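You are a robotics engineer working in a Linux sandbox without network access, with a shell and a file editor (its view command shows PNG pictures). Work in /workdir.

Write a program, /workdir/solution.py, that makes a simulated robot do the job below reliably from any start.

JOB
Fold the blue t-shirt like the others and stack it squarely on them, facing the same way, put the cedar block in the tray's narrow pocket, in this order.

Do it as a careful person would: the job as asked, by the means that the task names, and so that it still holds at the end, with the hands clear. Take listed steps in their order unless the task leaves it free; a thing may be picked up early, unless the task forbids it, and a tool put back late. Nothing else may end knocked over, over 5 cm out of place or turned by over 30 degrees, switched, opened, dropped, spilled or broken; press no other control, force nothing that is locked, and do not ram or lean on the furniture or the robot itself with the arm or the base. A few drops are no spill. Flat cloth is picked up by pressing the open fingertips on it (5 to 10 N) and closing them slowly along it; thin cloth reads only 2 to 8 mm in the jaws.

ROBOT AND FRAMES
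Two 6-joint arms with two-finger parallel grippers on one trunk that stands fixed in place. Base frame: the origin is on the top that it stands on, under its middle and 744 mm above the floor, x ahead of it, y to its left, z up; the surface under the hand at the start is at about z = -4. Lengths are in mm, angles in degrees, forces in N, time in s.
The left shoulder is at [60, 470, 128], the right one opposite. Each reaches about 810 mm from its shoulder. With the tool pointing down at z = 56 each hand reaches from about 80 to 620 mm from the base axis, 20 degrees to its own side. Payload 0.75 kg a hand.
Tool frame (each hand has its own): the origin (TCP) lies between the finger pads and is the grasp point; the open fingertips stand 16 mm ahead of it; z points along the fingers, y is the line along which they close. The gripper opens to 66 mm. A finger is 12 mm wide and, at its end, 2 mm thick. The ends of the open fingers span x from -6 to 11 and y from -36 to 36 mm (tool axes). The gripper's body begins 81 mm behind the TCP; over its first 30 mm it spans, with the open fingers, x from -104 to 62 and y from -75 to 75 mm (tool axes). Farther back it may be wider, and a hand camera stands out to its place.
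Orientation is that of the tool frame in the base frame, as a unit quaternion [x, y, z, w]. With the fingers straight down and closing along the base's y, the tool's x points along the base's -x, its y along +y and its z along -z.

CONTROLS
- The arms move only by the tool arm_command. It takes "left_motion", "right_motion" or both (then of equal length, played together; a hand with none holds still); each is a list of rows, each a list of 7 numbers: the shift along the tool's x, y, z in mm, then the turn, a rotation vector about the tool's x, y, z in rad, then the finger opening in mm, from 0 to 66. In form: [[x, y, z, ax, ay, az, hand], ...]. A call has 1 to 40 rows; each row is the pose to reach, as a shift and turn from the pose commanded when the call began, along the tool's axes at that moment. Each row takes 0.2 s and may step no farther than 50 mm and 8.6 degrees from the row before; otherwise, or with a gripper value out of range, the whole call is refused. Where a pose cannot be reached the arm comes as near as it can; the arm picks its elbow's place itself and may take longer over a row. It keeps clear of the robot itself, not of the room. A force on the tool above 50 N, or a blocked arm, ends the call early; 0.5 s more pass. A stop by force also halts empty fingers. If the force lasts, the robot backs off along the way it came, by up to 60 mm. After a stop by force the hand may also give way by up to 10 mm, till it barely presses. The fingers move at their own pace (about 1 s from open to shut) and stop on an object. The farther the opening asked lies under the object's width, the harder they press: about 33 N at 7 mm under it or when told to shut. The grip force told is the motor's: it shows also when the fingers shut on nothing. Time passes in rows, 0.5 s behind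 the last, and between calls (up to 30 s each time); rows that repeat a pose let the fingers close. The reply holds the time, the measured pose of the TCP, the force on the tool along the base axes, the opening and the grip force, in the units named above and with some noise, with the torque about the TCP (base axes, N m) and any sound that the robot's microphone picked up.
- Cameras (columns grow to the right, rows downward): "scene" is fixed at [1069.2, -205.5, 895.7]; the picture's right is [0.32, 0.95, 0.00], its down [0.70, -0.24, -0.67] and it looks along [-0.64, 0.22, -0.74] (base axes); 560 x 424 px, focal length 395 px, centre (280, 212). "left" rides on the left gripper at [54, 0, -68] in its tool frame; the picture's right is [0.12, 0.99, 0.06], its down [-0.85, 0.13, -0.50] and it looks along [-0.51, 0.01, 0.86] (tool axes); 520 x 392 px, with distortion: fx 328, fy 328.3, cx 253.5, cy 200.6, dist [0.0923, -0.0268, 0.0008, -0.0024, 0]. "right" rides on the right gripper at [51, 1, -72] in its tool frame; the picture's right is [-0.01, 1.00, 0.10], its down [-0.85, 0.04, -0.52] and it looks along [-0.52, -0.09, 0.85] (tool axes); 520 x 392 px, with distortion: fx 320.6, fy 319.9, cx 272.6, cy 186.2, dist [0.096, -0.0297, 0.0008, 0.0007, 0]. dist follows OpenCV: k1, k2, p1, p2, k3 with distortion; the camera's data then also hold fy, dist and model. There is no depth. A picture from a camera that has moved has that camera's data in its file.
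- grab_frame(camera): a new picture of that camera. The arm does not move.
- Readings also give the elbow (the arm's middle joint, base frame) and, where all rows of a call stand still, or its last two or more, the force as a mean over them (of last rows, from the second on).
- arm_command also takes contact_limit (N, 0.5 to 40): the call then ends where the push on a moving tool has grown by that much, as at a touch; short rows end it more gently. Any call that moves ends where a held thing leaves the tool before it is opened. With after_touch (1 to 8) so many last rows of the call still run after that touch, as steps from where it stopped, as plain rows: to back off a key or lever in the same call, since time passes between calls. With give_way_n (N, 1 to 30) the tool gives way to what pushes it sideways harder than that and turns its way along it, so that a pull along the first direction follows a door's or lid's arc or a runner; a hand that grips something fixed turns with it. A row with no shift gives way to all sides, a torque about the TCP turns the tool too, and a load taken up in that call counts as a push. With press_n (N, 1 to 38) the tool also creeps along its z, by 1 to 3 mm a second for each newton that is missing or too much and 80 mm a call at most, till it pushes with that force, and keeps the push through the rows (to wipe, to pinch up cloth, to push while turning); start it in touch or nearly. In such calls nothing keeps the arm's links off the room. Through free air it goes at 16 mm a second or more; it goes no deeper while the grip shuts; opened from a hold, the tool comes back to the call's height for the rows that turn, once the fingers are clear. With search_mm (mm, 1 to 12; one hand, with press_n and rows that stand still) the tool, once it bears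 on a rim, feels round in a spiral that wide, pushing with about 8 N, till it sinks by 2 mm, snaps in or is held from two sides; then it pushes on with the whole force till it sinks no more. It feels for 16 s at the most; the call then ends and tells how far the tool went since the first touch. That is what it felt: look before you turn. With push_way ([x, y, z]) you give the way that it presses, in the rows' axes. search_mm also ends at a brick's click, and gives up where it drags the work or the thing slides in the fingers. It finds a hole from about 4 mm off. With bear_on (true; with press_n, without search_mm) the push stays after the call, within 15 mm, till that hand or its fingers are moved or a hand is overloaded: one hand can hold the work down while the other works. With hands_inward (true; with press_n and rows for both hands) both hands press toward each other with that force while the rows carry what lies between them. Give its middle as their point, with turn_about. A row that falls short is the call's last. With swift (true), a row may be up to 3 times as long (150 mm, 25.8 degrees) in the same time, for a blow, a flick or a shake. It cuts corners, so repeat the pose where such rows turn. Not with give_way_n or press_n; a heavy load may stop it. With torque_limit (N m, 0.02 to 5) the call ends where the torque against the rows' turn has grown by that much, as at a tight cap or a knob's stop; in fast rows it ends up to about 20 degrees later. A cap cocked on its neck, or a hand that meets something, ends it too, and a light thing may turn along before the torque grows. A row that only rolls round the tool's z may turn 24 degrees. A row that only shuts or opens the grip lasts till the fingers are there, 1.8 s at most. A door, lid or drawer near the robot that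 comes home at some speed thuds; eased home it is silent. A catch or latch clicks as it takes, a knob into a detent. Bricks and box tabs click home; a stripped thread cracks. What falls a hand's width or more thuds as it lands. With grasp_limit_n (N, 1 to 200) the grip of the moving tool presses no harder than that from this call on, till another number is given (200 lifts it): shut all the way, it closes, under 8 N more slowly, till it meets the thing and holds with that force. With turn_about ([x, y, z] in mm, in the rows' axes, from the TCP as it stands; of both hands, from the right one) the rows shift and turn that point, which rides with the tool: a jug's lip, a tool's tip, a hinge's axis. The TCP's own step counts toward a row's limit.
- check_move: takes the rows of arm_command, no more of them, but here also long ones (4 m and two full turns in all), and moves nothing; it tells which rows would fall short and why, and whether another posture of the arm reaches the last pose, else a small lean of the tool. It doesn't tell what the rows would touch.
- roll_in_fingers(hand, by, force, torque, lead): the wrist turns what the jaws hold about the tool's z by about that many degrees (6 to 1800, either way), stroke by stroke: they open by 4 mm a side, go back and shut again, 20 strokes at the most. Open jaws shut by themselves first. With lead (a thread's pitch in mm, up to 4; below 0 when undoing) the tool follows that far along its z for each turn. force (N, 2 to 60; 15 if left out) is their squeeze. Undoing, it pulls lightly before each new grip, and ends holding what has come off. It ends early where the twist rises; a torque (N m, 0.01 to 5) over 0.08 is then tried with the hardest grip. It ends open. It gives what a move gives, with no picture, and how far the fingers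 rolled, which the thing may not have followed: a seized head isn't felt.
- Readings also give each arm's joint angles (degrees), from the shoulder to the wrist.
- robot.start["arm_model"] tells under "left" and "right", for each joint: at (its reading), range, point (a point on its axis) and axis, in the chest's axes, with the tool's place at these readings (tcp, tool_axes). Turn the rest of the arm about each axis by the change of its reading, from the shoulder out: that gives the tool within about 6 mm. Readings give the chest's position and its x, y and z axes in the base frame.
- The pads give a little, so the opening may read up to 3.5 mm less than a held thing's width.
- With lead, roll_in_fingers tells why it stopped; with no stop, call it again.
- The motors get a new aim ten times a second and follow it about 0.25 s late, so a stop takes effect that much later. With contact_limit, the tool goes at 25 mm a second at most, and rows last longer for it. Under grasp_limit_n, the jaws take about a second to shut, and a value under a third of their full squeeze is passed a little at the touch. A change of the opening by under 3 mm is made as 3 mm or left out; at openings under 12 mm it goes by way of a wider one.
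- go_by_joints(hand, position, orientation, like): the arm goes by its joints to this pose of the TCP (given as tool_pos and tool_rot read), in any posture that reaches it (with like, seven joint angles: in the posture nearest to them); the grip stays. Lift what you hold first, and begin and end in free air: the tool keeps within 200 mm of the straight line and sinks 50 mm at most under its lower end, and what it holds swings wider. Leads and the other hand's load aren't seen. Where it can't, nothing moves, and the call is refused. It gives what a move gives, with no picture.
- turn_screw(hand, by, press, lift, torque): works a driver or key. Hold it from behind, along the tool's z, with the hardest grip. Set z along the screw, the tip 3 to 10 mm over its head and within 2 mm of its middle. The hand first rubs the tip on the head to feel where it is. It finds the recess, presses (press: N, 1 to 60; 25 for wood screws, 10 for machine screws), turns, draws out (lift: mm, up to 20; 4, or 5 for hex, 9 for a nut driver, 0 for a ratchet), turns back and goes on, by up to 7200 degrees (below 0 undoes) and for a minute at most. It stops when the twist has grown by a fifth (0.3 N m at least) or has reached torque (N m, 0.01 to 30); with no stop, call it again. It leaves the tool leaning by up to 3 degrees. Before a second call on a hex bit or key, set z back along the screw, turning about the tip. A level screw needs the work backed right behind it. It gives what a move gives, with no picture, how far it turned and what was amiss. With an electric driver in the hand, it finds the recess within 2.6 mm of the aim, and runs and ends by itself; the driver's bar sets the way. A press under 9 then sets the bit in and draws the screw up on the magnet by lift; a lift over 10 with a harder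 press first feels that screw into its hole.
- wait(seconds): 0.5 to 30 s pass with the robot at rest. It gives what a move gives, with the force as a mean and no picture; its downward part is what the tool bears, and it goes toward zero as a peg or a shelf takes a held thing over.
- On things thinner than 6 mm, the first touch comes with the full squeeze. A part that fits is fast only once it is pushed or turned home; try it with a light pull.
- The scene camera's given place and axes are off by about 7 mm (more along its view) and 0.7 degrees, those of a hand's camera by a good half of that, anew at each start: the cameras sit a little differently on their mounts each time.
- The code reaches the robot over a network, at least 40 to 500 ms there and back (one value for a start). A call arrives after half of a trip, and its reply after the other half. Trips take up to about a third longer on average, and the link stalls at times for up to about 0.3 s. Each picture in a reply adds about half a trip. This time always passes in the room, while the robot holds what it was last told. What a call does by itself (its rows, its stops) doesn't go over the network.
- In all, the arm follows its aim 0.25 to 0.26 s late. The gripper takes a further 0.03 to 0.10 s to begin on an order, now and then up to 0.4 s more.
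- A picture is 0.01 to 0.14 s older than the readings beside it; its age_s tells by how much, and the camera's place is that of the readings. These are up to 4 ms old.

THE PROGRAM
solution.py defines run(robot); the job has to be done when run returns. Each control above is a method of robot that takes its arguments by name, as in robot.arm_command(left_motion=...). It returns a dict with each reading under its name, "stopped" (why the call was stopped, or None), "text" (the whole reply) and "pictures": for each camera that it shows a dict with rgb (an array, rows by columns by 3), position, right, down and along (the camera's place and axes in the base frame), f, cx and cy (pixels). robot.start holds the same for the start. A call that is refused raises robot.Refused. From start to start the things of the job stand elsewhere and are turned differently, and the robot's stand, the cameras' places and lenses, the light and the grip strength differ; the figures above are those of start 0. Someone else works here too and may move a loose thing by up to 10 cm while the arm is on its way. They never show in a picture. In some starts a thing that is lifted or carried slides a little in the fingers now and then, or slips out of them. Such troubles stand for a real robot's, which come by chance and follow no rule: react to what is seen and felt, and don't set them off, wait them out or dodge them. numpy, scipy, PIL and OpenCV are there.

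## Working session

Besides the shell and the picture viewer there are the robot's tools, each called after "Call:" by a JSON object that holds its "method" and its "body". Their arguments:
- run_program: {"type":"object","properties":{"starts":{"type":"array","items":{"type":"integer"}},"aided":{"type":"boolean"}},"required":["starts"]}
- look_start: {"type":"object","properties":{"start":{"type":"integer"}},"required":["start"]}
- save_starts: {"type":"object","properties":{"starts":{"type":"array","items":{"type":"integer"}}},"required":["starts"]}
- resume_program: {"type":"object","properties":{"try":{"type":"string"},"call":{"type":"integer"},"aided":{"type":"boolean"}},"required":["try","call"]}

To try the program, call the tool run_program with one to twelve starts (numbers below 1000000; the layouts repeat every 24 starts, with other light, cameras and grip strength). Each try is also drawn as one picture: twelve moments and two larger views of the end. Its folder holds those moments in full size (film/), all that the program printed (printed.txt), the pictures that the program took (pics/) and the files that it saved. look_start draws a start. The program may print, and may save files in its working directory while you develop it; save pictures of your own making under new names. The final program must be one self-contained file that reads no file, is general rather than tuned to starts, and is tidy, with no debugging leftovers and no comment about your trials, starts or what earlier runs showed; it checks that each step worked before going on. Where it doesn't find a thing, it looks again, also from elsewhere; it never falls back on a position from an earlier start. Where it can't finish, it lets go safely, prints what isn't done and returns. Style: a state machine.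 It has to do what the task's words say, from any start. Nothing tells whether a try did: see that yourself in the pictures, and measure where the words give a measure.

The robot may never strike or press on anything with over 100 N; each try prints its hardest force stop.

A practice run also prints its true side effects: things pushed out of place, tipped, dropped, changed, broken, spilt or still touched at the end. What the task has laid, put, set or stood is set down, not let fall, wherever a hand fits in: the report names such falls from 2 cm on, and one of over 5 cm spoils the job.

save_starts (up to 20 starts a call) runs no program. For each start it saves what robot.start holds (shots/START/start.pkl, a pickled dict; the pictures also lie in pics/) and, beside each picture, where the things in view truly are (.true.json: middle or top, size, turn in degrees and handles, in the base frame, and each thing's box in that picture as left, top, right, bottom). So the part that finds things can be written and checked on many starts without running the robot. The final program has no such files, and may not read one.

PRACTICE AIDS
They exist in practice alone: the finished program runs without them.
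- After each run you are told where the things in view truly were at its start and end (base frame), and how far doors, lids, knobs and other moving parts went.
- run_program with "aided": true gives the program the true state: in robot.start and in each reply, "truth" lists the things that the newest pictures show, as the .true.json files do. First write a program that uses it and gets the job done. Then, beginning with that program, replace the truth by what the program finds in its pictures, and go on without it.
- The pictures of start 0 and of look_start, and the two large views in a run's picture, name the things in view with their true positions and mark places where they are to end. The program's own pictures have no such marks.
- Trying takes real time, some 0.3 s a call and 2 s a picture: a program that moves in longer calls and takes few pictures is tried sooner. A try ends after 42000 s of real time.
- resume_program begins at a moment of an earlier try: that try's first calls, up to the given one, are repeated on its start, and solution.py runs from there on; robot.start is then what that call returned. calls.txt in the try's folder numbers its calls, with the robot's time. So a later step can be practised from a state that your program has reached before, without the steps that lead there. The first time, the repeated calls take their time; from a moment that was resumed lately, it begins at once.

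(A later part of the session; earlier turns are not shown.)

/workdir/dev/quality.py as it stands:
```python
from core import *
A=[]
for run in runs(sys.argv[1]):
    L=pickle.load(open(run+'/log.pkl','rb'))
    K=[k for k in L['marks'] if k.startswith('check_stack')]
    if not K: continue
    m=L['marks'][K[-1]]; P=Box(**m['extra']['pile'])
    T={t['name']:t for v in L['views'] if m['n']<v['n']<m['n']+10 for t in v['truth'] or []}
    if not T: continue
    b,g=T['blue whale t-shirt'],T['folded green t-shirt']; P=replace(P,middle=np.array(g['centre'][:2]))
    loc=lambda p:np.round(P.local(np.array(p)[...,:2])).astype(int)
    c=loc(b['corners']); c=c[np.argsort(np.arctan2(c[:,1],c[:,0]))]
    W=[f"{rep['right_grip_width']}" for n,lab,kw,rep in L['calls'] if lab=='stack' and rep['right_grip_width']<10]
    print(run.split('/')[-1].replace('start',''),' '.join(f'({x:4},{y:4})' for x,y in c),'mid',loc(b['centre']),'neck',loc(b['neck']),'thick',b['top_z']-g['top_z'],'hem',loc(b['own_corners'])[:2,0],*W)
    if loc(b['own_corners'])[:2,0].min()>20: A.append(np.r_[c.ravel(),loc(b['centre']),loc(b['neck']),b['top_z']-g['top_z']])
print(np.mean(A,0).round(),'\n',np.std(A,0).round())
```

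Call:
{"method": "run_program", "body": {"starts": [97,98,99,100,101,103,104,106,110,114,117,119], "aided": true}}

```text
start 97: the program ran to its end; ended at 480 s after 264 calls; force stops 1, the hardest at 50 N; side effects: none; picture: runs/034_start97/film.png
truly, at the start (base frame, mm): blue whale t-shirt middle [586.0, 344.0, 25.0], its own corners (two of the hem, then the upper outer ends) [[553.0, 335.0, 3.0], [578.0, 326.0, -4.0], [637.0, 253.0, -5.0], [567.0, 445.0, -4.0]], the middle of its top edge [631.0, 357.0, -4.0], 21% lying open; cedar block middle [399.0, 393.0, 6.0], turned -162.0 degrees; tray's narrow pocket top [235.0, -319.0, -1.0], turned 88.0 degrees; folded green t-shirt middle [395.0, -324.0, 29.0]; bamboo wardrobe tray middle [361.0, -322.0, 2.0], turned 88.0 degrees; folded yellow t-shirt middle [397.0, -322.0, 9.0]
truly, at the end (base frame, mm): blue whale t-shirt middle [414.0, -341.0, 48.0], its own corners (two of the hem, then the upper outer ends) [[314.0, -343.0, 40.0], [315.0, -270.0, 40.0], [365.0, -369.0, 46.0], [420.0, -291.0, 33.0]], the middle of its top edge [305.0, -333.0, 49.0], 27% lying open; cedar block middle [238.0, -316.0, 11.0], turned 89.0 degrees; tray's narrow pocket top [240.0, -313.0, -1.0], turned 89.0 degrees; folded green t-shirt middle [397.0, -330.0, 27.0]; folded yellow t-shirt middle [399.0, -328.0, 8.0]; bamboo wardrobe tray middle [365.0, -314.0, 2.0], turned 89.0 degrees
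return_tray: a move ended early: stopped in row 6 (right hand): the force on the tool passed its limit at 50 N (the readings are from after the stop); the commanded pose is now the measured one
Done.

start 98: the program ran to its end; ended at 394 s after 243 calls; force stops 0; side effects: none; picture: runs/034_start98/film.png
truly, at the start (base frame, mm): blue whale t-shirt middle [549.0, 512.0, 26.0], its own corners (two of the hem, then the upper outer ends) [[520.0, 495.0, 4.0], [546.0, 493.0, -3.0], [621.0, 436.0, -4.0], [507.0, 606.0, -3.0]], the middle of its top edge [590.0, 536.0, -3.0], 21% lying open; cedar block middle [386.0, 394.0, 5.0], turned 167.0 degrees; tray's narrow pocket top [393.0, -342.0, 0.0], turned 98.0 degrees; folded green t-shirt middle [551.0, -321.0, 30.0]; bamboo wardrobe tray middle [517.0, -325.0, 3.0], turned 98.0 degrees; folded yellow t-shirt middle [553.0, -318.0, 10.0]
truly, at the end (base frame, mm): blue whale t-shirt middle [567.0, -315.0, 49.0], its own corners (two of the hem, then the upper outer ends) [[457.0, -360.0, 41.0], [467.0, -308.0, 41.0], [539.0, -357.0, 48.0], [547.0, -263.0, 38.0]], the middle of its top edge [463.0, -341.0, 50.0], 27% lying open; cedar block middle [403.0, -338.0, 10.0], turned 99.0 degrees; tray's narrow pocket top [399.0, -337.0, 0.0], turned 100.0 degrees; bamboo wardrobe tray middle [522.0, -316.0, 3.0], turned 100.0 degrees; folded green t-shirt middle [557.0, -313.0, 28.0]; folded yellow t-shirt middle [559.0, -310.0, 9.0]
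Done.

start 99: the program ran to its end; ended at 364 s after 244 calls; force stops 0; side effects: none; picture: runs/034_start99/film.png
truly, at the start (base frame, mm): blue whale t-shirt middle [405.0, 506.0, 22.0], its own corners (two of the hem, then the upper outer ends) [[376.0, 488.0, 0.0], [403.0, 487.0, -7.0], [480.0, 434.0, -7.0], [356.0, 597.0, -7.0]], the middle of its top edge [444.0, 532.0, -7.0], 22% lying open; cedar block middle [215.0, 395.0, 3.0], turned -7.0 degrees; tray's narrow pocket top [382.0, -286.0, -3.0], turned 67.0 degrees; folded green t-shirt middle [525.0, -346.0, 26.0]; bamboo wardrobe tray middle [495.0, -333.0, 0.0], turned 67.0 degrees; folded yellow t-shirt middle [528.0, -345.0, 6.0]
truly, at the end (base frame, mm): blue whale t-shirt middle [540.0, -358.0, 45.0], its own corners (two of the hem, then the upper outer ends) [[434.0, -335.0, 37.0], [469.0, -268.0, 41.0], [484.0, -368.0, 44.0], [540.0, -298.0, 33.0]], the middle of its top edge [440.0, -316.0, 46.0], 27% lying open; cedar block middle [393.0, -284.0, 7.0], turned -112.0 degrees; tray's narrow pocket top [392.0, -283.0, -3.0], turned 68.0 degrees; folded green t-shirt middle [535.0, -346.0, 24.0]; bamboo wardrobe tray middle [505.0, -329.0, 0.0], turned 68.0 degrees; folded yellow t-shirt middle [538.0, -344.0, 6.0]
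Done.

start 100: the program ran to its end; ended at 356 s after 241 calls; force stops 0; side effects: none; picture: runs/034_start100/film.png
truly, at the start (base frame, mm): blue whale t-shirt middle [507.0, 362.0, 27.0], its own corners (two of the hem, then the upper outer ends) [[475.0, 353.0, 5.0], [500.0, 344.0, -2.0], [559.0, 271.0, -2.0], [488.0, 464.0, -2.0]], the middle of its top edge [553.0, 375.0, -2.0], 21% lying open; cedar block middle [326.0, 426.0, 7.0], turned -29.0 degrees; tray's narrow pocket top [164.0, -270.0, 1.0], turned 86.0 degrees; folded green t-shirt middle [321.0, -283.0, 31.0]; folded yellow t-shirt middle [323.0, -280.0, 11.0]; bamboo wardrobe tray middle [288.0, -279.0, 4.0], turned 86.0 degrees
truly, at the end (base frame, mm): blue whale t-shirt middle [336.0, -304.0, 51.0], its own corners (two of the hem, then the upper outer ends) [[227.0, -306.0, 42.0], [242.0, -247.0, 42.0], [303.0, -333.0, 51.0], [333.0, -256.0, 40.0]], the middle of its top edge [226.0, -294.0, 53.0], 26% lying open; cedar block middle [174.0, -273.0, 12.0], turned 86.0 degrees; folded green t-shirt middle [325.0, -295.0, 30.0]; folded yellow t-shirt middle [328.0, -292.0, 11.0]; bamboo wardrobe tray middle [296.0, -281.0, 4.0], turned 86.0 degrees
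Done.

start 101: the program ran to its end; ended at 425 s after 240 calls; force stops 0; side effects: none; picture: runs/034_start101/film.png
truly, at the start (base frame, mm): blue whale t-shirt middle [446.0, 331.0, 29.0], its own corners (two of the hem, then the upper outer ends) [[418.0, 311.0, 7.0], [445.0, 312.0, 0.0], [525.0, 263.0, 0.0], [394.0, 420.0, 0.0]], the middle of its top edge [484.0, 359.0, 0.0], 21% lying open; cedar block middle [347.0, 244.0, 9.0], turned -105.0 degrees; tray's narrow pocket top [310.0, -286.0, 3.0], turned 52.0 degrees; bamboo wardrobe tray middle [401.0, -358.0, 6.0], turned 52.0 degrees; folded green t-shirt middle [423.0, -377.0, 33.0]; folded yellow t-shirt middle [426.0, -376.0, 13.0]
truly, at the end (base frame, mm): blue whale t-shirt middle [437.0, -385.0, 53.0], its own corners (two of the hem, then the upper outer ends) [[356.0, -332.0, 44.0], [380.0, -280.0, 43.0], [387.0, -390.0, 53.0], [461.0, -346.0, 40.0]], the middle of its top edge [350.0, -316.0, 50.0], 28% lying open; cedar block middle [320.0, -283.0, 13.0], turned 52.0 degrees; tray's narrow pocket top [317.0, -282.0, 3.0], turned 53.0 degrees; folded green t-shirt middle [429.0, -376.0, 31.0]; folded yellow t-shirt middle [432.0, -375.0, 13.0]; bamboo wardrobe tray middle [410.0, -352.0, 6.0], turned 53.0 degrees
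Done.

start 103: the program ran to its end; ended at 396 s after 240 calls; force stops 0; side effects: none; picture: runs/034_start103/film.png
truly, at the start (base frame, mm): blue whale t-shirt middle [611.0, 355.0, 28.0], its own corners (two of the hem, then the upper outer ends) [[582.0, 336.0, 6.0], [609.0, 335.0, -1.0], [688.0, 285.0, -2.0], [560.0, 445.0, -1.0]], the middle of its top edge [649.0, 382.0, -1.0], 21% lying open; cedar block middle [449.0, 430.0, 8.0], turned 146.0 degrees; tray's narrow pocket top [327.0, -396.0, 2.0], turned 88.0 degrees; folded green t-shirt middle [478.0, -402.0, 32.0]; bamboo wardrobe tray middle [446.0, -400.0, 5.0], turned 88.0 degrees; folded yellow t-shirt middle [480.0, -399.0, 12.0]
truly, at the end (base frame, mm): blue whale t-shirt middle [486.0, -408.0, 53.0], its own corners (two of the hem, then the upper outer ends) [[384.0, -416.0, 43.0], [395.0, -350.0, 45.0], [455.0, -417.0, 51.0], [480.0, -365.0, 42.0]], the middle of its top edge [376.0, -408.0, 55.0], 27% lying open; cedar block middle [328.0, -398.0, 12.0], turned -89.0 degrees; tray's narrow pocket top [328.0, -395.0, 2.0], turned 91.0 degrees; folded green t-shirt middle [477.0, -405.0, 30.0]; bamboo wardrobe tray middle [447.0, -393.0, 5.0], turned 91.0 degrees; folded yellow t-shirt middle [479.0, -402.0, 12.0]
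Done.

start 104: the program ran to its end; ended at 400 s after 246 calls; force stops 0; side effects: none; picture: runs/034_start104/film.png
truly, at the start (base frame, mm): blue whale t-shirt middle [427.0, 371.0, 25.0], its own corners (two of the hem, then the upper outer ends) [[393.0, 370.0, 3.0], [416.0, 356.0, -4.0], [457.0, 272.0, -4.0], [430.0, 475.0, -4.0]], the middle of its top edge [474.0, 375.0, -4.0], 21% lying open; cedar block middle [335.0, 411.0, 5.0], turned -22.0 degrees; tray's narrow pocket top [336.0, -322.0, 0.0], turned 80.0 degrees; folded green t-shirt middle [495.0, -352.0, 29.0]; bamboo wardrobe tray middle [462.0, -345.0, 3.0], turned 80.0 degrees; folded yellow t-shirt middle [498.0, -350.0, 9.0]
truly, at the end (base frame, mm): blue whale t-shirt middle [521.0, -355.0, 49.0], its own corners (two of the hem, then the upper outer ends) [[426.0, -352.0, 41.0], [428.0, -285.0, 41.0], [465.0, -386.0, 47.0], [524.0, -305.0, 36.0]], the middle of its top edge [411.0, -336.0, 47.0], 27% lying open; cedar block middle [344.0, -313.0, 10.0], turned -97.0 degrees; tray's narrow pocket top [343.0, -311.0, 0.0], turned 82.0 degrees; folded green t-shirt middle [504.0, -346.0, 28.0]; bamboo wardrobe tray middle [469.0, -330.0, 3.0], turned 82.0 degrees; folded yellow t-shirt middle [507.0, -343.0, 9.0]
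Done.

start 106: the program ran to its end; ended at 400 s after 310 calls; force stops 0; side effects: none; picture: runs/034_start106/film.png
truly, at the start (base frame, mm): blue whale t-shirt middle [275.0, 383.0, 21.0], its own corners (two of the hem, then the upper outer ends) [[243.0, 374.0, -2.0], [268.0, 365.0, -9.0], [327.0, 292.0, -9.0], [256.0, 484.0, -8.0]], the middle of its top edge [320.0, 396.0, -8.0], 21% lying open; cedar block middle [118.0, 346.0, 1.0], turned 148.0 degrees; tray's narrow pocket top [310.0, -428.0, -5.0], turned 113.0 degrees; folded green t-shirt middle [453.0, -367.0, 25.0]; bamboo wardrobe tray middle [422.0, -379.0, -2.0], turned 113.0 degrees; folded yellow t-shirt middle [454.0, -364.0, 5.0]
truly, at the end (base frame, mm): blue whale t-shirt middle [470.0, -357.0, 45.0], its own corners (two of the hem, then the upper outer ends) [[382.0, -411.0, 36.0], [353.0, -359.0, 38.0], [451.0, -391.0, 50.0], [458.0, -313.0, 29.0]], the middle of its top edge [372.0, -404.0, 45.0], 27% lying open; cedar block middle [311.0, -418.0, 6.0], turned 117.0 degrees; tray's narrow pocket top [312.0, -420.0, -5.0], turned 117.0 degrees; folded green t-shirt middle [455.0, -359.0, 23.0]; bamboo wardrobe tray middle [422.0, -364.0, -2.0], turned 117.0 degrees; folded yellow t-shirt middle [456.0, -356.0, 4.0]
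park_block: a move ended early: out of reach
Done.

start 110: the program ran to its end; ended at 407 s after 263 calls; force stops 1, the hardest at 50 N; side effects: none; picture: runs/034_start110/film.png
truly, at the start (base frame, mm): blue whale t-shirt middle [610.0, 398.0, 22.0], its own corners (two of the hem, then the upper outer ends) [[577.0, 389.0, 0.0], [602.0, 380.0, -7.0], [660.0, 307.0, -7.0], [592.0, 500.0, -7.0]], the middle of its top edge [655.0, 411.0, -7.0], 21% lying open; cedar block middle [409.0, 402.0, 3.0], turned -41.0 degrees; tray's narrow pocket top [292.0, -483.0, -3.0], turned 117.0 degrees; folded green t-shirt middle [436.0, -410.0, 26.0]; folded yellow t-shirt middle [436.0, -406.0, 6.0]
truly, at the end (base frame, mm): blue whale t-shirt middle [448.0, -402.0, 46.0], its own corners (two of the hem, then the upper outer ends) [[375.0, -478.0, 38.0], [355.0, -393.0, 48.0], [417.0, -446.0, 52.0], [414.0, -360.0, 34.0]], the middle of its top edge [360.0, -468.0, 41.0], 27% lying open; cedar block middle [296.0, -481.0, 8.0], turned 116.0 degrees; tray's narrow pocket top [299.0, -481.0, -3.0], turned 118.0 degrees; folded green t-shirt middle [442.0, -402.0, 25.0]; bamboo wardrobe tray middle [411.0, -421.0, 0.0], turned 118.0 degrees; folded yellow t-shirt middle [443.0, -399.0, 6.0]
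return_tray: a move ended early: stopped in row 5 (right hand): the force on the tool passed its limit at 50 N (the readings are from after the stop); the commanded pose is now the measured one
Done.

start 114: the program ran to its end; ended at 433 s after 282 calls; force stops 0; side effects: none; picture: runs/034_start114/film.png
truly, at the start (base frame, mm): blue whale t-shirt middle [504.0, 247.0, 21.0], its own corners (two of the hem, then the upper outer ends) [[471.0, 252.0, -1.0], [490.0, 234.0, -8.0], [513.0, 143.0, -8.0], [529.0, 347.0, -8.0]], the middle of its top edge [551.0, 241.0, -8.0], 22% lying open; cedar block middle [290.0, 323.0, 1.0], turned -166.0 degrees; tray's narrow pocket top [230.0, -559.0, -5.0], turned 107.0 degrees
truly, at the end (base frame, mm): blue whale t-shirt middle [391.0, -513.0, 46.0], its own corners (two of the hem, then the upper outer ends) [[308.0, -569.0, 36.0], [282.0, -513.0, 38.0], [368.0, -571.0, 42.0], [361.0, -476.0, 32.0]], the middle of its top edge [286.0, -554.0, 40.0], 27% lying open; cedar block middle [247.0, -555.0, 6.0], turned 109.0 degrees; tray's narrow pocket top [241.0, -558.0, -5.0], turned 109.0 degrees; folded green t-shirt middle [380.0, -513.0, 23.0]; folded yellow t-shirt middle [380.0, -510.0, 5.0]; bamboo wardrobe tray middle [351.0, -521.0, -2.0], turned 109.0 degrees
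fetch_tray: a move ended early: out of reach
fetch_tray: a move ended early: out of reach
fetch_tray: a move ended early: out of reach
Done.

start 117: the program ran to its end; ended at 535 s after 298 calls; force stops 3, the hardest at 59 N; side effects: none; picture: runs/034_start117/film.png
truly, at the start (base frame, mm): blue whale t-shirt middle [593.0, 334.0, 26.0], its own corners (two of the hem, then the upper outer ends) [[562.0, 321.0, 4.0], [588.0, 315.0, -3.0], [655.0, 250.0, -3.0], [561.0, 432.0, -3.0]], the middle of its top edge [636.0, 353.0, -3.0], 21% lying open; cedar block middle [419.0, 431.0, 7.0], turned -179.0 degrees; tray's narrow pocket top [323.0, -448.0, 1.0], turned 90.0 degrees
truly, at the end (base frame, mm): blue whale t-shirt middle [493.0, -483.0, 52.0], its own corners (two of the hem, then the upper outer ends) [[357.0, -481.0, 33.0], [387.0, -385.0, 40.0], [470.0, -523.0, 50.0], [533.0, -429.0, 38.0]], the middle of its top edge [399.0, -493.0, 54.0], 26% lying open; cedar block middle [324.0, -444.0, 13.0], turned 89.0 degrees; tray's narrow pocket top [326.0, -446.0, 1.0], turned 91.0 degrees; folded green t-shirt middle [482.0, -468.0, 30.0]; bamboo wardrobe tray middle [460.0, -444.0, 4.0], turned 91.0 degrees; folded yellow t-shirt middle [485.0, -465.0, 11.0]
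return_tray: a move ended early: stopped in row 7 (right hand): the force on the tool passed its limit at 51 N (the readings are from after the stop); the commanded pose is now the measured one
return_tray: a move ended early: stopped in row 8 (right hand): the force on the tool passed its limit at 59 N (the readings are from after the stop); the commanded pose is now the measured one
return_tray: a move ended early: stopped in row 10 (right hand): the force on the tool passed its limit at 55 N (the readings are from after the stop); the commanded pose is now the measured one
Done.

start 119: the program ran to its end; ended at 505 s after 329 calls; force stops 4, the hardest at 50 N; side effects: none; picture: runs/034_start119/film.png
truly, at the start (base frame, mm): blue whale t-shirt middle [274.0, 418.0, 22.0], its own corners (two of the hem, then the upper outer ends) [[241.0, 410.0, 0.0], [266.0, 401.0, -7.0], [323.0, 327.0, -7.0], [258.0, 521.0, -6.0]], the middle of its top edge [320.0, 431.0, -6.0], 21% lying open; cedar block middle [162.0, 358.0, 3.0], turned 141.0 degrees; tray's narrow pocket top [286.0, -444.0, -3.0], turned 122.0 degrees; folded green t-shirt middle [426.0, -358.0, 27.0]; bamboo wardrobe tray middle [396.0, -376.0, 0.0], turned 122.0 degrees; folded yellow t-shirt middle [427.0, -355.0, 7.0]
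truly, at the end (base frame, mm): blue whale t-shirt middle [442.0, -341.0, 46.0], its own corners (two of the hem, then the upper outer ends) [[359.0, -412.0, 38.0], [325.0, -363.0, 38.0], [429.0, -402.0, 45.0], [413.0, -301.0, 36.0]], the middle of its top edge [352.0, -399.0, 47.0], 27% lying open; cedar block middle [292.0, -433.0, 8.0], turned 126.0 degrees; tray's narrow pocket top [294.0, -432.0, -3.0], turned 127.0 degrees; folded green t-shirt middle [432.0, -344.0, 25.0]; bamboo wardrobe tray middle [398.0, -355.0, 0.0], turned 127.0 degrees; folded yellow t-shirt middle [432.0, -341.0, 6.0]
spread: the left hand did not catch the cloth
return_tray: a move ended early: stopped in row 4 (right hand): the force on the tool passed its limit at 50 N (the readings are from after the stop); the commanded pose is now the measured one
return_tray: a move ended early: stopped in row 4 (right hand): the force on the tool passed its limit at 50 N (the readings are from after the stop); the commanded pose is now the measured one
return_tray: a move ended early: stopped in row 3 (right hand): the force on the tool passed its limit at 50 N (the readings are from after the stop); the commanded pose is now the measured one
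return_tray: a move ended early: stopped in row 4 (right hand): the force on the tool passed its limit at 50 N (the readings are from after the stop); the commanded pose is now the measured one
Done.
```

```bash
cd /workdir; python3 dev/quality.py '034_*'; for s in 97 110 117 119; do echo "## $s"; grep -B5 -A1 "^\[.*passed its limit" runs/034_start$s/dev.txt | grep -v "^\[" | cut -c1-120; done; grep -B3 -A1 "^\[.*out of reach" runs/034_start{106,114}/dev.txt -h | cut -c1-420
```

```text
034_97 (-113, -73) (  70, -95) (  95,  87) (-114,  99) mid [-18   8] neck [91 10] thick 29.0 hem [82 87] 3.5 3.2
034_98 (-115, -73) (  88, -88) ( 106,  87) (-107,  79) mid [-9  4] neck [97  9] thick 30.0 hem [106  87] 3.9 3.5
034_99 (-115, -60) (  83, -86) ( 100,  93) (-101,  91) mid [-8  7] neck [99  5] thick 29.0 hem [98 90] 4.9 4.1
034_100 (-110, -76) (  88, -82) ( 101,  91) (-110,  83) mid [-12   8] neck [98 15] thick 31.0 hem [96 89] 3.8 3.5
034_101 (-101, -85) (  98, -81) (  96,  82) (-111,  85) mid [-12   0] neck [98  3] thick 32.0 hem [84 99] 3.7 3.7
034_103 (-110, -77) (  89, -98) ( 107,  81) (-106,  85) mid [-10   2] neck [100   7] thick 37.0 hem [92 84] 4.2 3.4
034_104 (-105, -80) (  77, -93) (  91,  86) (-122,  87) mid [-19   5] neck [93  9] thick 29.0 hem [75 87] 4.2 4.0
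034_106 (-113, -71) (  87, -93) (  97,  84) (-113,  96) mid [-14   4] neck [95  7] thick 31.0 hem [88 95] 3.4 3.4
034_110 (-110, -72) (  76,-101) (  98,  90) ( -79,  99) mid [-5  2] neck [104  11] thick 31.0 hem [96 70] 5.3 3.4
034_114 (-109, -73) (  81, -92) (  92,  90) (-116,  80) mid [-11   4] neck [101   2] thick 29.0 hem [87 89] 3.6 3.4
034_117 (-103, -64) (  93, -90) ( 113,  97) (-106,  89) mid [-14  13] neck [77 37] thick 33.0 hem [120 109] 3.6 3.4
034_119 (-111, -73) (  84, -96) ( 107,  81) (-109,  87) mid [-11   2] neck [97  2] thick 31.0 hem [ 99 100] 4.1 4.1
[-110.  -73.   84.  -91.  100.   87. -108.   88.  -12.    5.   96.   10.   31.] 
 [ 4.  6.  7.  6.  6.  5. 10.  6.  4.  3.  7.  9.  2.]
## 97
    r [ 332.3 -395.2    3.6] d=[ 0.1 -1.3 -0.2] yaw=-3 lean=[0. 0.] F=[0.3, -0.2, 3.3] w=4.9 g=28.7
    r [ 213.8 -311.3    4.9] d=[0.6 4.6 1.1] yaw=-91 lean=[0. 0.] F=[1.1, 6.4, -3.6] w=15.1 g=27.6
    r [ 250.5 -314.4    2.2] d=[37.4  1.5 -1.7] yaw=-91 lean=[0. 0.] F=[4.5, 4.9, -2.6] w=12.7 g=27.7
## 110
    r [ 275.1 -486.9    3. ] d=[-1.5  8.8  0.8] yaw=-62 lean=[0. 0.] F=[-5.0, 7.7, -0.4] w=13.4 g=30.5
    r [ 276.1 -496.4    3.7] d=[-0.5 -0.7  1.6] yaw=-62 lean=[0. 0.] F=[4.9, 2.9, -4.4] w=10.9 g=30.7
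    r [ 298.9 -488.7   -0.7] d=[22.3  7.  -2.8] yaw=-62 lean=[0. 0.] F=[5.5, 3.0, -3.0] w=10.6 g=30.8
## 117
    r [ 338.8 -406.9    2.8] d=[-1.4 -0.4 -1.3] yaw=-2 lean=[0. 0.] F=[-1.0, -0.2, 1.7] w=5.0 g=32.4
    r [ 296.6 -434.1    4.3] d=[-1.8 10.   0.3] yaw=-90 lean=[0. 0.] F=[-6.2, 4.2, -1.7] w=21.1 g=32.8
    r [ 238.1 -449.     3.4] d=[-60.4  -4.9  -0.6] yaw=-90 lean=[0. 0.] F=[1.0, 0.6, 1.9] w=13.7 g=33.0
--
    r [ 239.4 -447.6    2.7] d=[-0.   0.8 -1.4] yaw=-56 lean=[0. 0.] F=[0.1, 0.4, 2.7] w=5.0 g=33.3
    r [ 289.3 -440.2    3.5] d=[-7.6  3.9 -0.6] yaw=-90 lean=[0. 0.] F=[-11.3, 2.6, 2.1] w=13.2 g=33.3
    r [ 248.7 -445.     4.1] d=[-48.2  -1.    0. ] yaw=-90 lean=[0. 0.] F=[6.4, 2.2, -3.0] w=9.1 g=32.9
--
    ~ fit_tray (np.float64(0.7842420705032362), Box([ 409.2 -391.1] 17.2° 341x254))
    r [ 243. -441.   27.] d=[-3.2  0.6  1. ] yaw=-73 lean=[0. 0.] F=[0.3, 0.7, 1.1] w=35.5 g=0.1
    r [ 243.8 -440.5    3.1] d=[-2.4  1.1 -1. ] yaw=-73 lean=[0. 0.] F=[-0.8, 1.1, 0.3] w=5.3 g=32.7
    r [ 243.5 -440.8    2. ] d=[-53.4   3.3  -2. ] yaw=-90 lean=[0. 0.] F=[0.8, 0.4, 2.8] w=7.2 g=33.0
## 119
    r [ 338.6 -397.8   -0.5] d=[-0.9 -0.  -0.8] yaw=-2 lean=[0. 0.] F=[-0.3, 0.0, 1.4] w=4.9 g=28.7
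    r [ 275.6 -447.9    1. ] d=[-0.6 11.4  0.7] yaw=-58 lean=[0. 0.] F=[-5.2, 10.3, -2.3] w=15.3 g=28.4
    r [ 290.3 -452.3   -1.5] d=[14.1  7.  -1.8] yaw=-58 lean=[0. 0.] F=[5.0, 0.5, -3.6] w=14.8 g=29.1
--
    r [ 285.2 -448.7   -1. ] d=[-2.2  0.6 -1.3] yaw=-19 lean=[0. 0.] F=[-0.1, 0.4, 2.5] w=4.9 g=28.5
    r [ 275.7 -456.     0.2] d=[ 0.8  4.2 -0.1] yaw=-58 lean=[0. 0.] F=[3.9, 4.8, -3.5] w=13.4 g=28.9
    r [ 283.2 -454.3   -1.2] d=[ 8.2  5.9 -1.5] yaw=-58 lean=[0. 0.] F=[4.1, 2.0, -3.4] w=13.3 g=29.1
--
    r [ 280.7 -451.9    0.1] d=[-1.7  0.2 -0.2] yaw=-25 lean=[0. 0.] F=[0.8, 0.3, 2.4] w=4.9 g=29.0
    r [ 273.7 -457.7   -0.1] d=[-1.2  2.4 -0.4] yaw=-58 lean=[0. 0.] F=[5.3, 3.9, -3.7] w=12.1 g=28.8
    r [ 277.2 -458.3   -1.7] d=[ 2.3  1.9 -2. ] yaw=-58 lean=[0. 0.] F=[1.5, -0.4, 2.7] w=12.1 g=29.0
--
    r [ 276.4 -458.1    0.6] d=[1.5 2.1 0.3] yaw=-58 lean=[0. 0.] F=[3.0, 3.0, -4.9] w=9.2 g=29.2
    r [ 276.  -459.7    0.5] d=[1.1 0.5 0.2] yaw=-58 lean=[0. 0.] F=[5.0, 3.1, -0.1] w=7.5 g=28.7
    r [ 275.9 -460.    -0.6] d=[ 1.   0.2 -0.9] yaw=-58 lean=[0. 0.] F=[4.5, 3.1, -0.1] w=6.0 g=28.7
    r [ 283.8 -455.9   -3. ] d=[ 8.9  4.3 -3.3] yaw=-58 lean=[0. 0.] F=[4.2, 1.9, 0.4] w=5.8 g=28.6
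```

```bash
cd /workdir; wc -l src/*.py; cat src/h_hands.py
```

```text
   97 src/a_geom.py
  195 src/b_motion.py
  203 src/c_sight.py
  119 src/d_shapes.py
  186 src/e_things.py
   57 src/g_look.py
  155 src/h_hands.py
  257 src/j_job.py
 1269 total
# ---------------------------------------------------------------- handling

BLOCK_HOLD = 8.0
BASE_ROOM = 195.0
ARM_PLATE = Box(shoulder("right")[:2], 0.0, 210.0, 210.0)


def pinch(rig, outline, spots, opening=36.0, press=6.0, flat=True, sweeps=None):
    """Takes up the cloth at spots (a place and angles for each hand); the hands shift by sweeps as they shut."""
    low = {side: rig.arms[side].level(rig.spot(xy, 11), WIDE, *angles) for side, (xy, *angles) in spots.items()}
    rig.move({side: [pose.shifted(z=130), pose.shifted(z=45)] for side, pose in low.items()})
    low = {side: pose.shifted(flat * shift_seen(rig, rig.look(side), outline, pose.tip[:2])).but(grip=opening)
           for side, pose in low.items()}
    rig.move({side: [pose.shifted(z=40), pose.shifted(z=30), pose.shifted(z=20)] for side, pose in low.items()})
    rig.move({side: [pose] for side, pose in low.items()}, pace=15)
    shut = {side: [pose.blend(pose.shifted(sweeps[side]).but(grip=0.0), part) for part in (0.25, 0.5, 0.7, 1.0)]
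            if sweeps else [pose.but(grip=0.0)] for side, pose in low.items()}
    rig.move({side: [pose] * 5 + shut[side] for side, pose in low.items()}, press_n=press)
    for side in spots:
        if rig.arms[side].opening < 1.0:
            raise Trouble(f"the {side} hand did not catch the cloth")


def hand_span(rig):
    return length(rig.left.tip - rig.right.tip)


def carry(rig, path, span):
    """Takes the cloth between both hands along a path of (middle, height, heading) and lets go at its end."""
    ways = {}
    for side in SIDES:
        way = [Pose(rig.spot(middle + SIGN[side] * span / 2 * toward(angle + 90), height), angle - 90 * SIGN[side], 0.0)
               for middle, height, angle in path]
        ways[side] = way + [way[-1].but(grip=36.0), way[-1].but(grip=36.0).shifted(z=80)]
    rig.move(ways, pace=44, trim=False)


def stroke(end, angle, stations):
    """A path for carry through stations of (distance from end along angle, height)."""
    return [(end + ahead * toward(angle), height, angle) for ahead, height in stations]


def block_grips(rig, side, view, block):
    """Ways to grip the block, best first: by its ends, square to it, upright, and with room for the fingers."""
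    grips = []
    for angle, size, other in (block.angle, block.long, block.wide), (block.angle + 90, block.wide, block.long):
        crowded = crowding(rig, view, block, angle, size)
        for askew, slant in product((0, -12, 12, -24, 24), (0, -10, -20)):
            yaw = wrap(angle + 90, outward(side, block.middle), 180) + askew
            opening = min(size + other * abs(np.radians(askew)) + 20, WIDE)
            pose = Pose(rig.spot(block.middle, BLOCK_HOLD), yaw, opening, slant * toward(yaw))
            grips.append((300 * crowded - size + 2 * abs(askew) - slant, pose))
    return [pose for _, pose in sorted(grips, key=lambda grip: grip[0])]


def take_block(rig, side, near):
    """Grips the block that lies near a place."""
    for _ in range(2):
        view = look_at(rig, side, near, 130, outward(side, near))
        block = block_near(rig, view, near)
        near = block.middle
    for low in block_grips(rig, side, view, block):
        if rig.is_clear(side, [low.shifted(z=z) for z in (120, 45, -5)]):
            break
    else:
        raise Trouble("the hand cannot get at the block")
    rig.move({side: [low.shifted(z=z).but(grip=WIDE) for z in (120, 45)]})
    shift = block_near(rig, rig.look(side), near).middle - near
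    if length(shift) > 10:
        raise Trouble("the block does not lie where it was seen")
    low = low.shifted(shift)
    rig.move({side: [low.shifted(z=30), low]}, pace=12)
    rig.move({side: [low.but(grip=0.0)]})
    if not 16 < rig.arms[side].opening < 52:
        raise Trouble("the block is not in the fingers")


def set_block_down(rig, side, route, yaw, lift, floor=0.0):
    """Carries the block low along a route, sets it down at its end, and gives a view of it."""
    def hold(xy, height):
        inward = shoulder(side)[:2] - xy
        return Pose(rig.spot(xy, BLOCK_HOLD + height), yaw, 0.0, 0.45 * max(BASE_ROOM - length(inward), 0.0) * unit(inward))

    arm = rig.arms[side]
    end, opening = hold(route[-1], floor), min(arm.opening + 16, WIDE)
    rig.move({side: [arm.pose.shifted(z=lift), *(hold(xy, lift) for xy in np.linspace(*route, 5))]}, pace=30)
    if arm.opening < 15:
        raise Trouble("the block has left the fingers")
    rig.move({side: [arm.pose, end]}, pace=8)
    rig.move({side: [end.but(grip=opening), end.but(grip=opening).shifted(z=50)]}, pace=25)
    return look_at(rig, side, route[-1], 120, yaw)


def tray_path(tray, goal):
    """The tray's places on its way to goal, bowed forward as far as it takes to pass the arm's base."""
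    for bow in range(0, 130, 10):
        path = [replace(tray, middle=tray.middle + part * (goal.middle - tray.middle) + [bow * np.sin(np.pi * part), 0],
                        angle=tray.angle + min(1.15 * part, 1.0) * (goal.angle - tray.angle))
                for part in np.linspace(0.05, 1.0, 20)]
        rims = [np.linspace(box.corners(), np.roll(box.corners(), 1, 0)) for box in path[2:-3]]
        if not ARM_PLATE.holds(np.array(rims), 18).any():
            return path
    return [replace(tray, middle=goal.middle, angle=goal.angle)]


def wall_hold(rig, tray, twist, height=8.0, grip=0.0):
    return Pose(rig.spot(tray.point(-tray.long / 2), height), tray.angle + twist, grip)


def take_tray(rig, tray, goal):
    """Grips the pocket's outer wall, the way round that suits the goal too; gives the tray and that twist."""
    twist = min((-90, 90), key=lambda twist: max(abs(box.angle + twist - outward("right", box.point(-box.long / 2)))
                                                 for box in (tray, goal)))
    rig.move({"right": [wall_hold(rig, tray, twist, height, WIDE) for height in (150, 100)]})
    walls, tray = fit_tray(rig, [rig.look("right")], tray, np.arange(-3, 4), 10, [1.0])
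    if walls < 0.38:
        raise Trouble("the tray does not stand where it was seen")
    rig.move({"right": [wall_hold(rig, tray, twist, height, 36.0) for height in (70, 50, 30)]})
    rig.move({"right": [wall_hold(rig, tray, twist, grip=grip) for grip in (36.0, 0.0)]}, pace=15)
    if not 2.0 < rig.right.opening < 10.0:
        raise Trouble("the tray's wall is not in the fingers")
    return tray, twist


def slide_tray(rig, tray, goal, twist):
    """Slides the tray that the right hand holds over the table to goal, and lets go."""
    wall, path = min(rig.right.opening, WALL_SHARE * tray.long), tray_path(tray, goal)
    rig.move({"right": [wall_hold(rig, box, twist) for box in path]}, pace=25)
    strokes = [replace(goal, middle=goal.point(ahead)) for ahead in (-70, -55, -40, 60)]
    away = next((box for box in strokes if box.corners()[:, 0].min() > ARM_PLATE.corners()[:, 0].max() + 20
                 and rig.is_clear("right", [wall_hold(rig, box, twist, 0.0)])), goal)
    # A tray that lags behind the turn pries the jaws apart; strokes along its length bring it in line.
    for _ in range(10):
        if rig.right.opening > wall + 0.7:
            rig.move({"right": [wall_hold(rig, box, twist) for box in (away, goal)]}, pace=20)
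    rig.move({"right": [wall_hold(rig, goal, twist, height, 30.0) for height in (8, 120)]})


def let_go(rig):
    """Sets down whatever the hands hold, opens them and takes them away."""
    mishaps = Trouble, rig.robot.Refused
    lower = {side: [arm.pose.but(tip=rig.spot(arm.pose.tip[:2], 10))] for side, arm in rig.arms.items()
             if arm.pose.grip < 1.0 < arm.opening and arm.pose.tip[2] > rig.table + 20}
    if lower:
        with suppress(*mishaps):
            rig.move(lower, pace=20, contact_limit=18)
    for side, arm in rig.arms.items():
        pose = arm.pose.but(grip=min(arm.opening + 25, WIDE))
        with suppress(*mishaps):
            rig.move({side: [pose, pose.shifted(z=max(rig.table + 150 - pose.tip[2], 0))]})
    for side in SIDES:
        with suppress(*mishaps):
            rest(rig, side)
```

```bash
cd /workdir; cat src/j_job.py
```

```text
# ---------------------------------------------------------------- the job

BLOCK_PARK = np.array([135.0, -85.0])
DRAW_END = np.array([340.0, -40.0])
SPREAD_END, SLEEVE_SPAN = np.array([470.0, 150.0]), 440.0
HEM_END, HEM_ANGLE = np.array([140.0, 140.0]), -10.0
FOLD_END, FOLD_ANGLE, FOLD_LINE = np.array([230.0, 210.0]), -45.0, 224.0
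TRAY_STAND, TRAY_ANGLE = np.array([330.0, -240.0]), 90.0

SHIRT_GOAL = "the blue shirt is not folded squarely on the pile"
BLOCK_GOAL = "the cedar block is not in the tray's narrow pocket"
TRAY_GOAL = "the tray is not back in its place"


class Job:
    """Each state does one step, checks it, and names the next state."""

    TRIES = {"gauge": 2, "survey": 3, "park_block": 6, "inspect": 20, "draw_out": 4, "spread": 3, "lay_flat": 5,
             "halve": 3, "fetch_tray": 6, "stack": 3, "smooth": 3, "check_stack": 2, "return_tray": 6,
             "place_block": 6}

    def __init__(self, robot):
        self.rig = Rig(robot)
        self.undone = {SHIRT_GOAL, BLOCK_GOAL}
        self.shirt = self.block = self.tray = self.home = self.pile = self.pile_height = None
        self.stacked, self.searched = False, []

    def run(self):
        state, tries = "gauge", Counter()
        while state != "done":
            tries[state] += 1
            if tries[state] > self.TRIES[state]:
                state = self.instead_of(state)
                continue
            try:
                state = getattr(self, state)()
            except (Trouble, self.rig.robot.Refused) as trouble:
                print(f"{state}: {trouble}")
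                let_go(self.rig)
                state = "inspect" if state in ("spread", "lay_flat", "halve", "stack") else state
        print("Not done: " + "; ".join(sorted(self.undone)) if self.undone else "Done.")

    def instead_of(self, state):
        """Where to go on when a state has used up its tries."""
        if state == "return_tray":
            return "place_block" if self.stacked else "done"
        return "return_tray" if TRAY_GOAL in self.undone and state != "place_block" else "done"

    def gauge(self):
        """Learns from the table's grain where the hands truly are and how high the table is."""
        rig, views = self.rig, []
        for side in SIDES:
            rig.swing(side, own_side(rig, side, *REST))
        for side in SIDES:
            for pose in GAUGE_POSES:
                rig.move({side: [own_side(rig, side, *pose)]}, pace=46, trim=False)
                views.append(rig.look(side))
            rest(rig, side)
        if calibrate(rig, views) > 2.0:
            raise Trouble("the hands' views of the table do not agree")
        return "survey"

    def survey(self):
        self.see_tray()
        return "park_block"

    def see_tray(self):
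        """Measures the tray and the pile's top shirt, after a search if they are not where they last were."""
        rig, dye = self.rig, "blue" if self.stacked else "green"
        last, self.tray = self.tray, None
        guesses = [(last.middle, last.angle) if last else (search(rig, dye_outline, dye).middle - [30, 0], 0.0)]
        rest(rig, "left")
        views = look_at_tray(rig, *guesses[0])
        with suppress(Trouble if self.stacked else ()):
            top, height, _ = folded_shirt(rig, views, dye)
            guesses.append((top.point(30), wrap(top.angle + 180)))
        self.tray = find_tray(rig, views, guesses)
        if not self.stacked:
            self.pile, self.pile_height = top, height
        return views

    def seek_block(self):
        """Where to look for the block: where it was last set down, or else where a search shows it."""
        last, self.block = self.block, None
        if last is None:
            last = search(self.rig, find_block, self.searched)
            self.searched.append(last.middle)
        return last.middle

    def park_block(self):
        """Takes the block out of the shirt's way, to where the right hand can reach it."""
        rig, near = self.rig, self.seek_block()
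        side, other = SIDES if near[1] > -40 else SIDES[::-1]
        rest(rig, other)
        take_block(rig, side, near)
        route = [np.minimum(rig.arms[side].tip[:2], [230, 250]), BLOCK_PARK]
        view = set_block_down(rig, side, route, outward(side, BLOCK_PARK), 17)
        self.block = block_near(rig, view, BLOCK_PARK)
        rest(rig, side)
        return "place_block" if self.stacked else "draw_out"

    def inspect(self):
        """Sees how far the shirt has come and picks the step that it needs."""
        self.shirt = None
        views = look_at_work(self.rig)
        try:
            self.shirt = shirt = find_shirt(self.rig, views)
        except Trouble:
            return "draw_out"
        body = Body(shirt, FOLD_ANGLE)
        if abs(body.angle - FOLD_ANGLE) < 15 and 280 < body.width < 350 and body.waviness < 15 and 195 < body.long < 265:
            return "fetch_tray"
        body = Body(shirt, 0.0)
        if abs(body.angle) < 30 and 230 < body.width < 330 and body.waviness < 45 and shirt.area > 75000:
            chest = length(np.subtract(*body.sides(FOLD_LINE).values()))
            return "halve" if body.long > 380 and 285 < chest < 338 else "lay_flat"
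        drawn_out = length(shirt.farthest(-90) - DRAW_END) < 220 and box_round(shirt.points).long > 320
        return "spread" if drawn_out else "draw_out"

    def draw_out(self):
        """Pulls the heap by the sleeve that sticks out to between both hands."""
        rig = self.rig
        last, self.shirt = self.shirt, None
        middle = (last or search(rig, find_shirt)).middle
        rest(rig, "right")
        heap = find_shirt(rig, [look_at(rig, "left", middle, 260, yaw) for yaw in (70, -10, -70)])
        inner = heap.rim[heap.rim[:, 1] < heap.middle[1]]
        sleeve = inner[np.linalg.norm(inner - heap.middle, axis=1).argmax()]
        inward = heap.inward(sleeve)
        pinch(rig, heap, {"left": (sleeve + 12 * inward, heading(-inward) - 25)}, flat=False)
        end = Pose(rig.spot(DRAW_END, 8), -90.0, 0.0)
        rig.move({"left": [rig.left.pose.shifted(z=36), end.shifted(z=28), end, end.but(grip=40.0),
                           end.but(grip=40.0).shifted(z=128)]})
        return "inspect"

    def spread(self):
        """Lifts the shirt by both sleeves, so that it falls open, and lays it down with the hem toward the robot."""
        shirt = self.shirt
        right = shirt.farthest(heading(DRAW_END - shirt.middle))
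        left = shirt.farthest(heading(shirt.middle - right) - 25)
        pinch(self.rig, shirt, {"right": (right + 14 * shirt.inward(right), heading(shirt.inward(right))),
                                "left": (left + 17 * shirt.inward(left), heading(shirt.inward(left)) + 35)})
        stations = [(-90, 190, 0), (-170, 385, 0), (-300, 385, -6), *[(-340, 375, -6)] * 3, (-310, 330, -6),
                    (-160, 170, -6), (-40, 60, -6), (0, 14, -6)]
        carry(self.rig, [(SPREAD_END + [ahead, 0], height, angle) for ahead, height, angle in stations], SLEEVE_SPAN)
        return "inspect"

    def lay_flat(self):
        """Hangs the shirt from the corners of its hem and lays it down at full length."""
        rig, body = self.rig, Body(self.shirt, 0.0)
        pinch(rig, self.shirt, {side: (corner + 10 * body.along - 15 * SIGN[side] * body.across, body.angle - 90 * SIGN[side])
                                for side, corner in body.corners.items()})
        stations = [(120, 170), (250, 430), *[(430, 450)] * 4, (400, 405), (100, 90), (0, 12)]
        carry(rig, stroke(HEM_END, HEM_ANGLE, stations), hand_span(rig) + 4)
        return "inspect"

    def halve(self):
        """Lifts the shirt across its middle and lays it down with the lower half underneath."""
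        rig, body = self.rig, Body(self.shirt, 0.0)
        pinch(rig, self.shirt, {side: (edge - 15 * SIGN[side] * body.across, body.angle - 90 * SIGN[side])
                                for side, edge in body.sides(FOLD_LINE).items()})
        stations = [(300, 270), (300, 265), (300, 260), (300, 260), (275, 235), (60, 45), (0, 12)]
        carry(rig, [(body.point(FOLD_LINE), 270, body.angle), *stroke(FOLD_END, FOLD_ANGLE, stations)], hand_span(rig) + 4)
        return "inspect"

    def move_tray(self, middle, angle, off, askew):
        """Slides the tray to a place, unless it is seen to stand there; tells whether it did."""
        self.see_tray()
        if length(self.tray.middle - middle) < off and abs(self.tray.angle - angle) < askew:
            return False
        goal = replace(self.tray, middle=middle, angle=angle)
        tray, twist = take_tray(self.rig, self.tray, goal)
        self.home, self.tray = self.home or self.tray, goal
        self.undone.add(TRAY_GOAL)
        slide_tray(self.rig, tray, goal, twist)
        return True

    def fetch_tray(self):
        """Brings the pile within reach of both hands."""
        return "fetch_tray" if self.move_tray(TRAY_STAND, TRAY_ANGLE, 20, 8) else "stack"

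    def stack(self):
        """Hangs the halved shirt along one side fold and lays it on the pile with both sides turned under."""
        rig, pile, slant = self.rig, self.pile, 18.0
        shirt = find_shirt(rig, look_at_work(rig))
        body = Body(shirt, FOLD_ANGLE)
        fold = body.point(15, 15 - pile.wide / 2)
        edge = shirt.edge(body.point(60, 10 - pile.wide / 2), body.along)
        if not 160 < length(edge - fold) < 225 or abs(body.angle - FOLD_ANGLE) > 20:
            return "inspect"
        # The right hand's outer finger starts on the bare table, so that it gathers the hem as well as the shoulder.
        inward = toward(body.angle + 145)
        pinch(rig, shirt, {"left": (fold, body.angle, slant), "right": (edge + 11 * inward, body.angle + 55, 0.0, -7.0)},
              38.0, 7.0, sweeps={"left": 0 * inward, "right": 15 * inward})
        start, reach = (rig.left.tip + rig.right.tip)[:2] / 2, (rig.right.tip - rig.left.tip)[:2]
        half = length(reach) / 2 + 1
        end = pile.point(13 - pile.long / 2 + half)

        def hands(middle, angle, floor, left, right, lean=0.0, grip=0.0):
            along, across = toward(angle), toward(angle + 90)
            return [Pose(rig.spot(middle - SIGN[side] * half * along + aside * across, floor + height),
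                         angle + turned, grip, lean * across + SIGN[side] * slant * along)
                    for side, turned, (aside, height) in zip(SIDES, (0, 35), (left, right))]

        lift = [((30, 120), (30, 120)), ((60, 360), (60, 360))]
        lay = [((-90, 343), (-84, 343)), ((130, 123), (152, 130)), ((130, 123), (152, 130)), ((18, 103), (25, 114), 5),
               ((-55, 53), (-45, 59), 10), ((-83, 21), (-66, 21), 12), ((-83, 25), (-66, 25), 12, 24.0),
               ((-92, 93), (-70, 93), 10, 24.0)]
        poses = ([hands(start, heading(reach), 0.0, *station) for station in lift]
                 + [hands(end, pile.angle, self.pile_height, *station) for station in lay])
        for part in (poses[:3], poses[3:]):
            rig.move(dict(zip(SIDES, zip(*part))), pace=44, trim=False)
        self.stacked = True
        return "smooth"

    def smooth(self):
        """Pats both side folds flat."""
        rig, pile = self.rig, self.pile
        rest(rig, "left")
        pats = [Pose(rig.spot(pile.point(*spot), self.pile_height + 8), pile.angle + 90, 56.0)
                for spot in ((55, 55), (-50, 55), (-50, -55), (55, -55))]
        rig.move({"right": [pat.shifted(z=z) for pat in pats for z in (65, 0, 0, 65)]}, pace=28, trim=False)
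        return "check_stack"

    def check_stack(self):
        top, _, outline = folded_shirt(self.rig, self.see_tray(), "blue")
        edges = np.abs(self.pile.local(top.middle)) + np.abs([top.long - self.pile.long, top.wide - self.pile.wide]) / 2
        if edges.max() > 25 or abs(wrap(top.angle - self.pile.angle)) > 12 or not top.holds(outline.rim, 15).all():
            raise Trouble("the shirt does not lie squarely on the pile")
        self.undone.discard(SHIRT_GOAL)
        return "return_tray"

    def return_tray(self):
        if self.home and self.move_tray(self.home.middle + [6, 0], self.home.angle, 24, 10):
            return "return_tray"
        self.undone.discard(TRAY_GOAL)
        return "place_block" if self.stacked else "done"

    def place_block(self):
        rig = self.rig
        if self.tray is None or self.block is None:
            self.see_tray()
        pocket, near = pocket_of(self.tray), self.seek_block()
        if near[1] > 40:
            return "park_block"
        rest(rig, "left")
        take_block(rig, "right", near)
        view = set_block_down(rig, "right", [pocket.point(110), pocket.middle], self.tray.angle, 30, TRAY_FLOOR)
        if not pocket.holds(block_in(rig, view, pocket).corners(), 3).all():
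            raise Trouble("the block does not lie within the pocket")
        self.undone.discard(BLOCK_GOAL)
        rest(rig, "right")
        return "done"


def run(robot):
    Job(robot).run()
```

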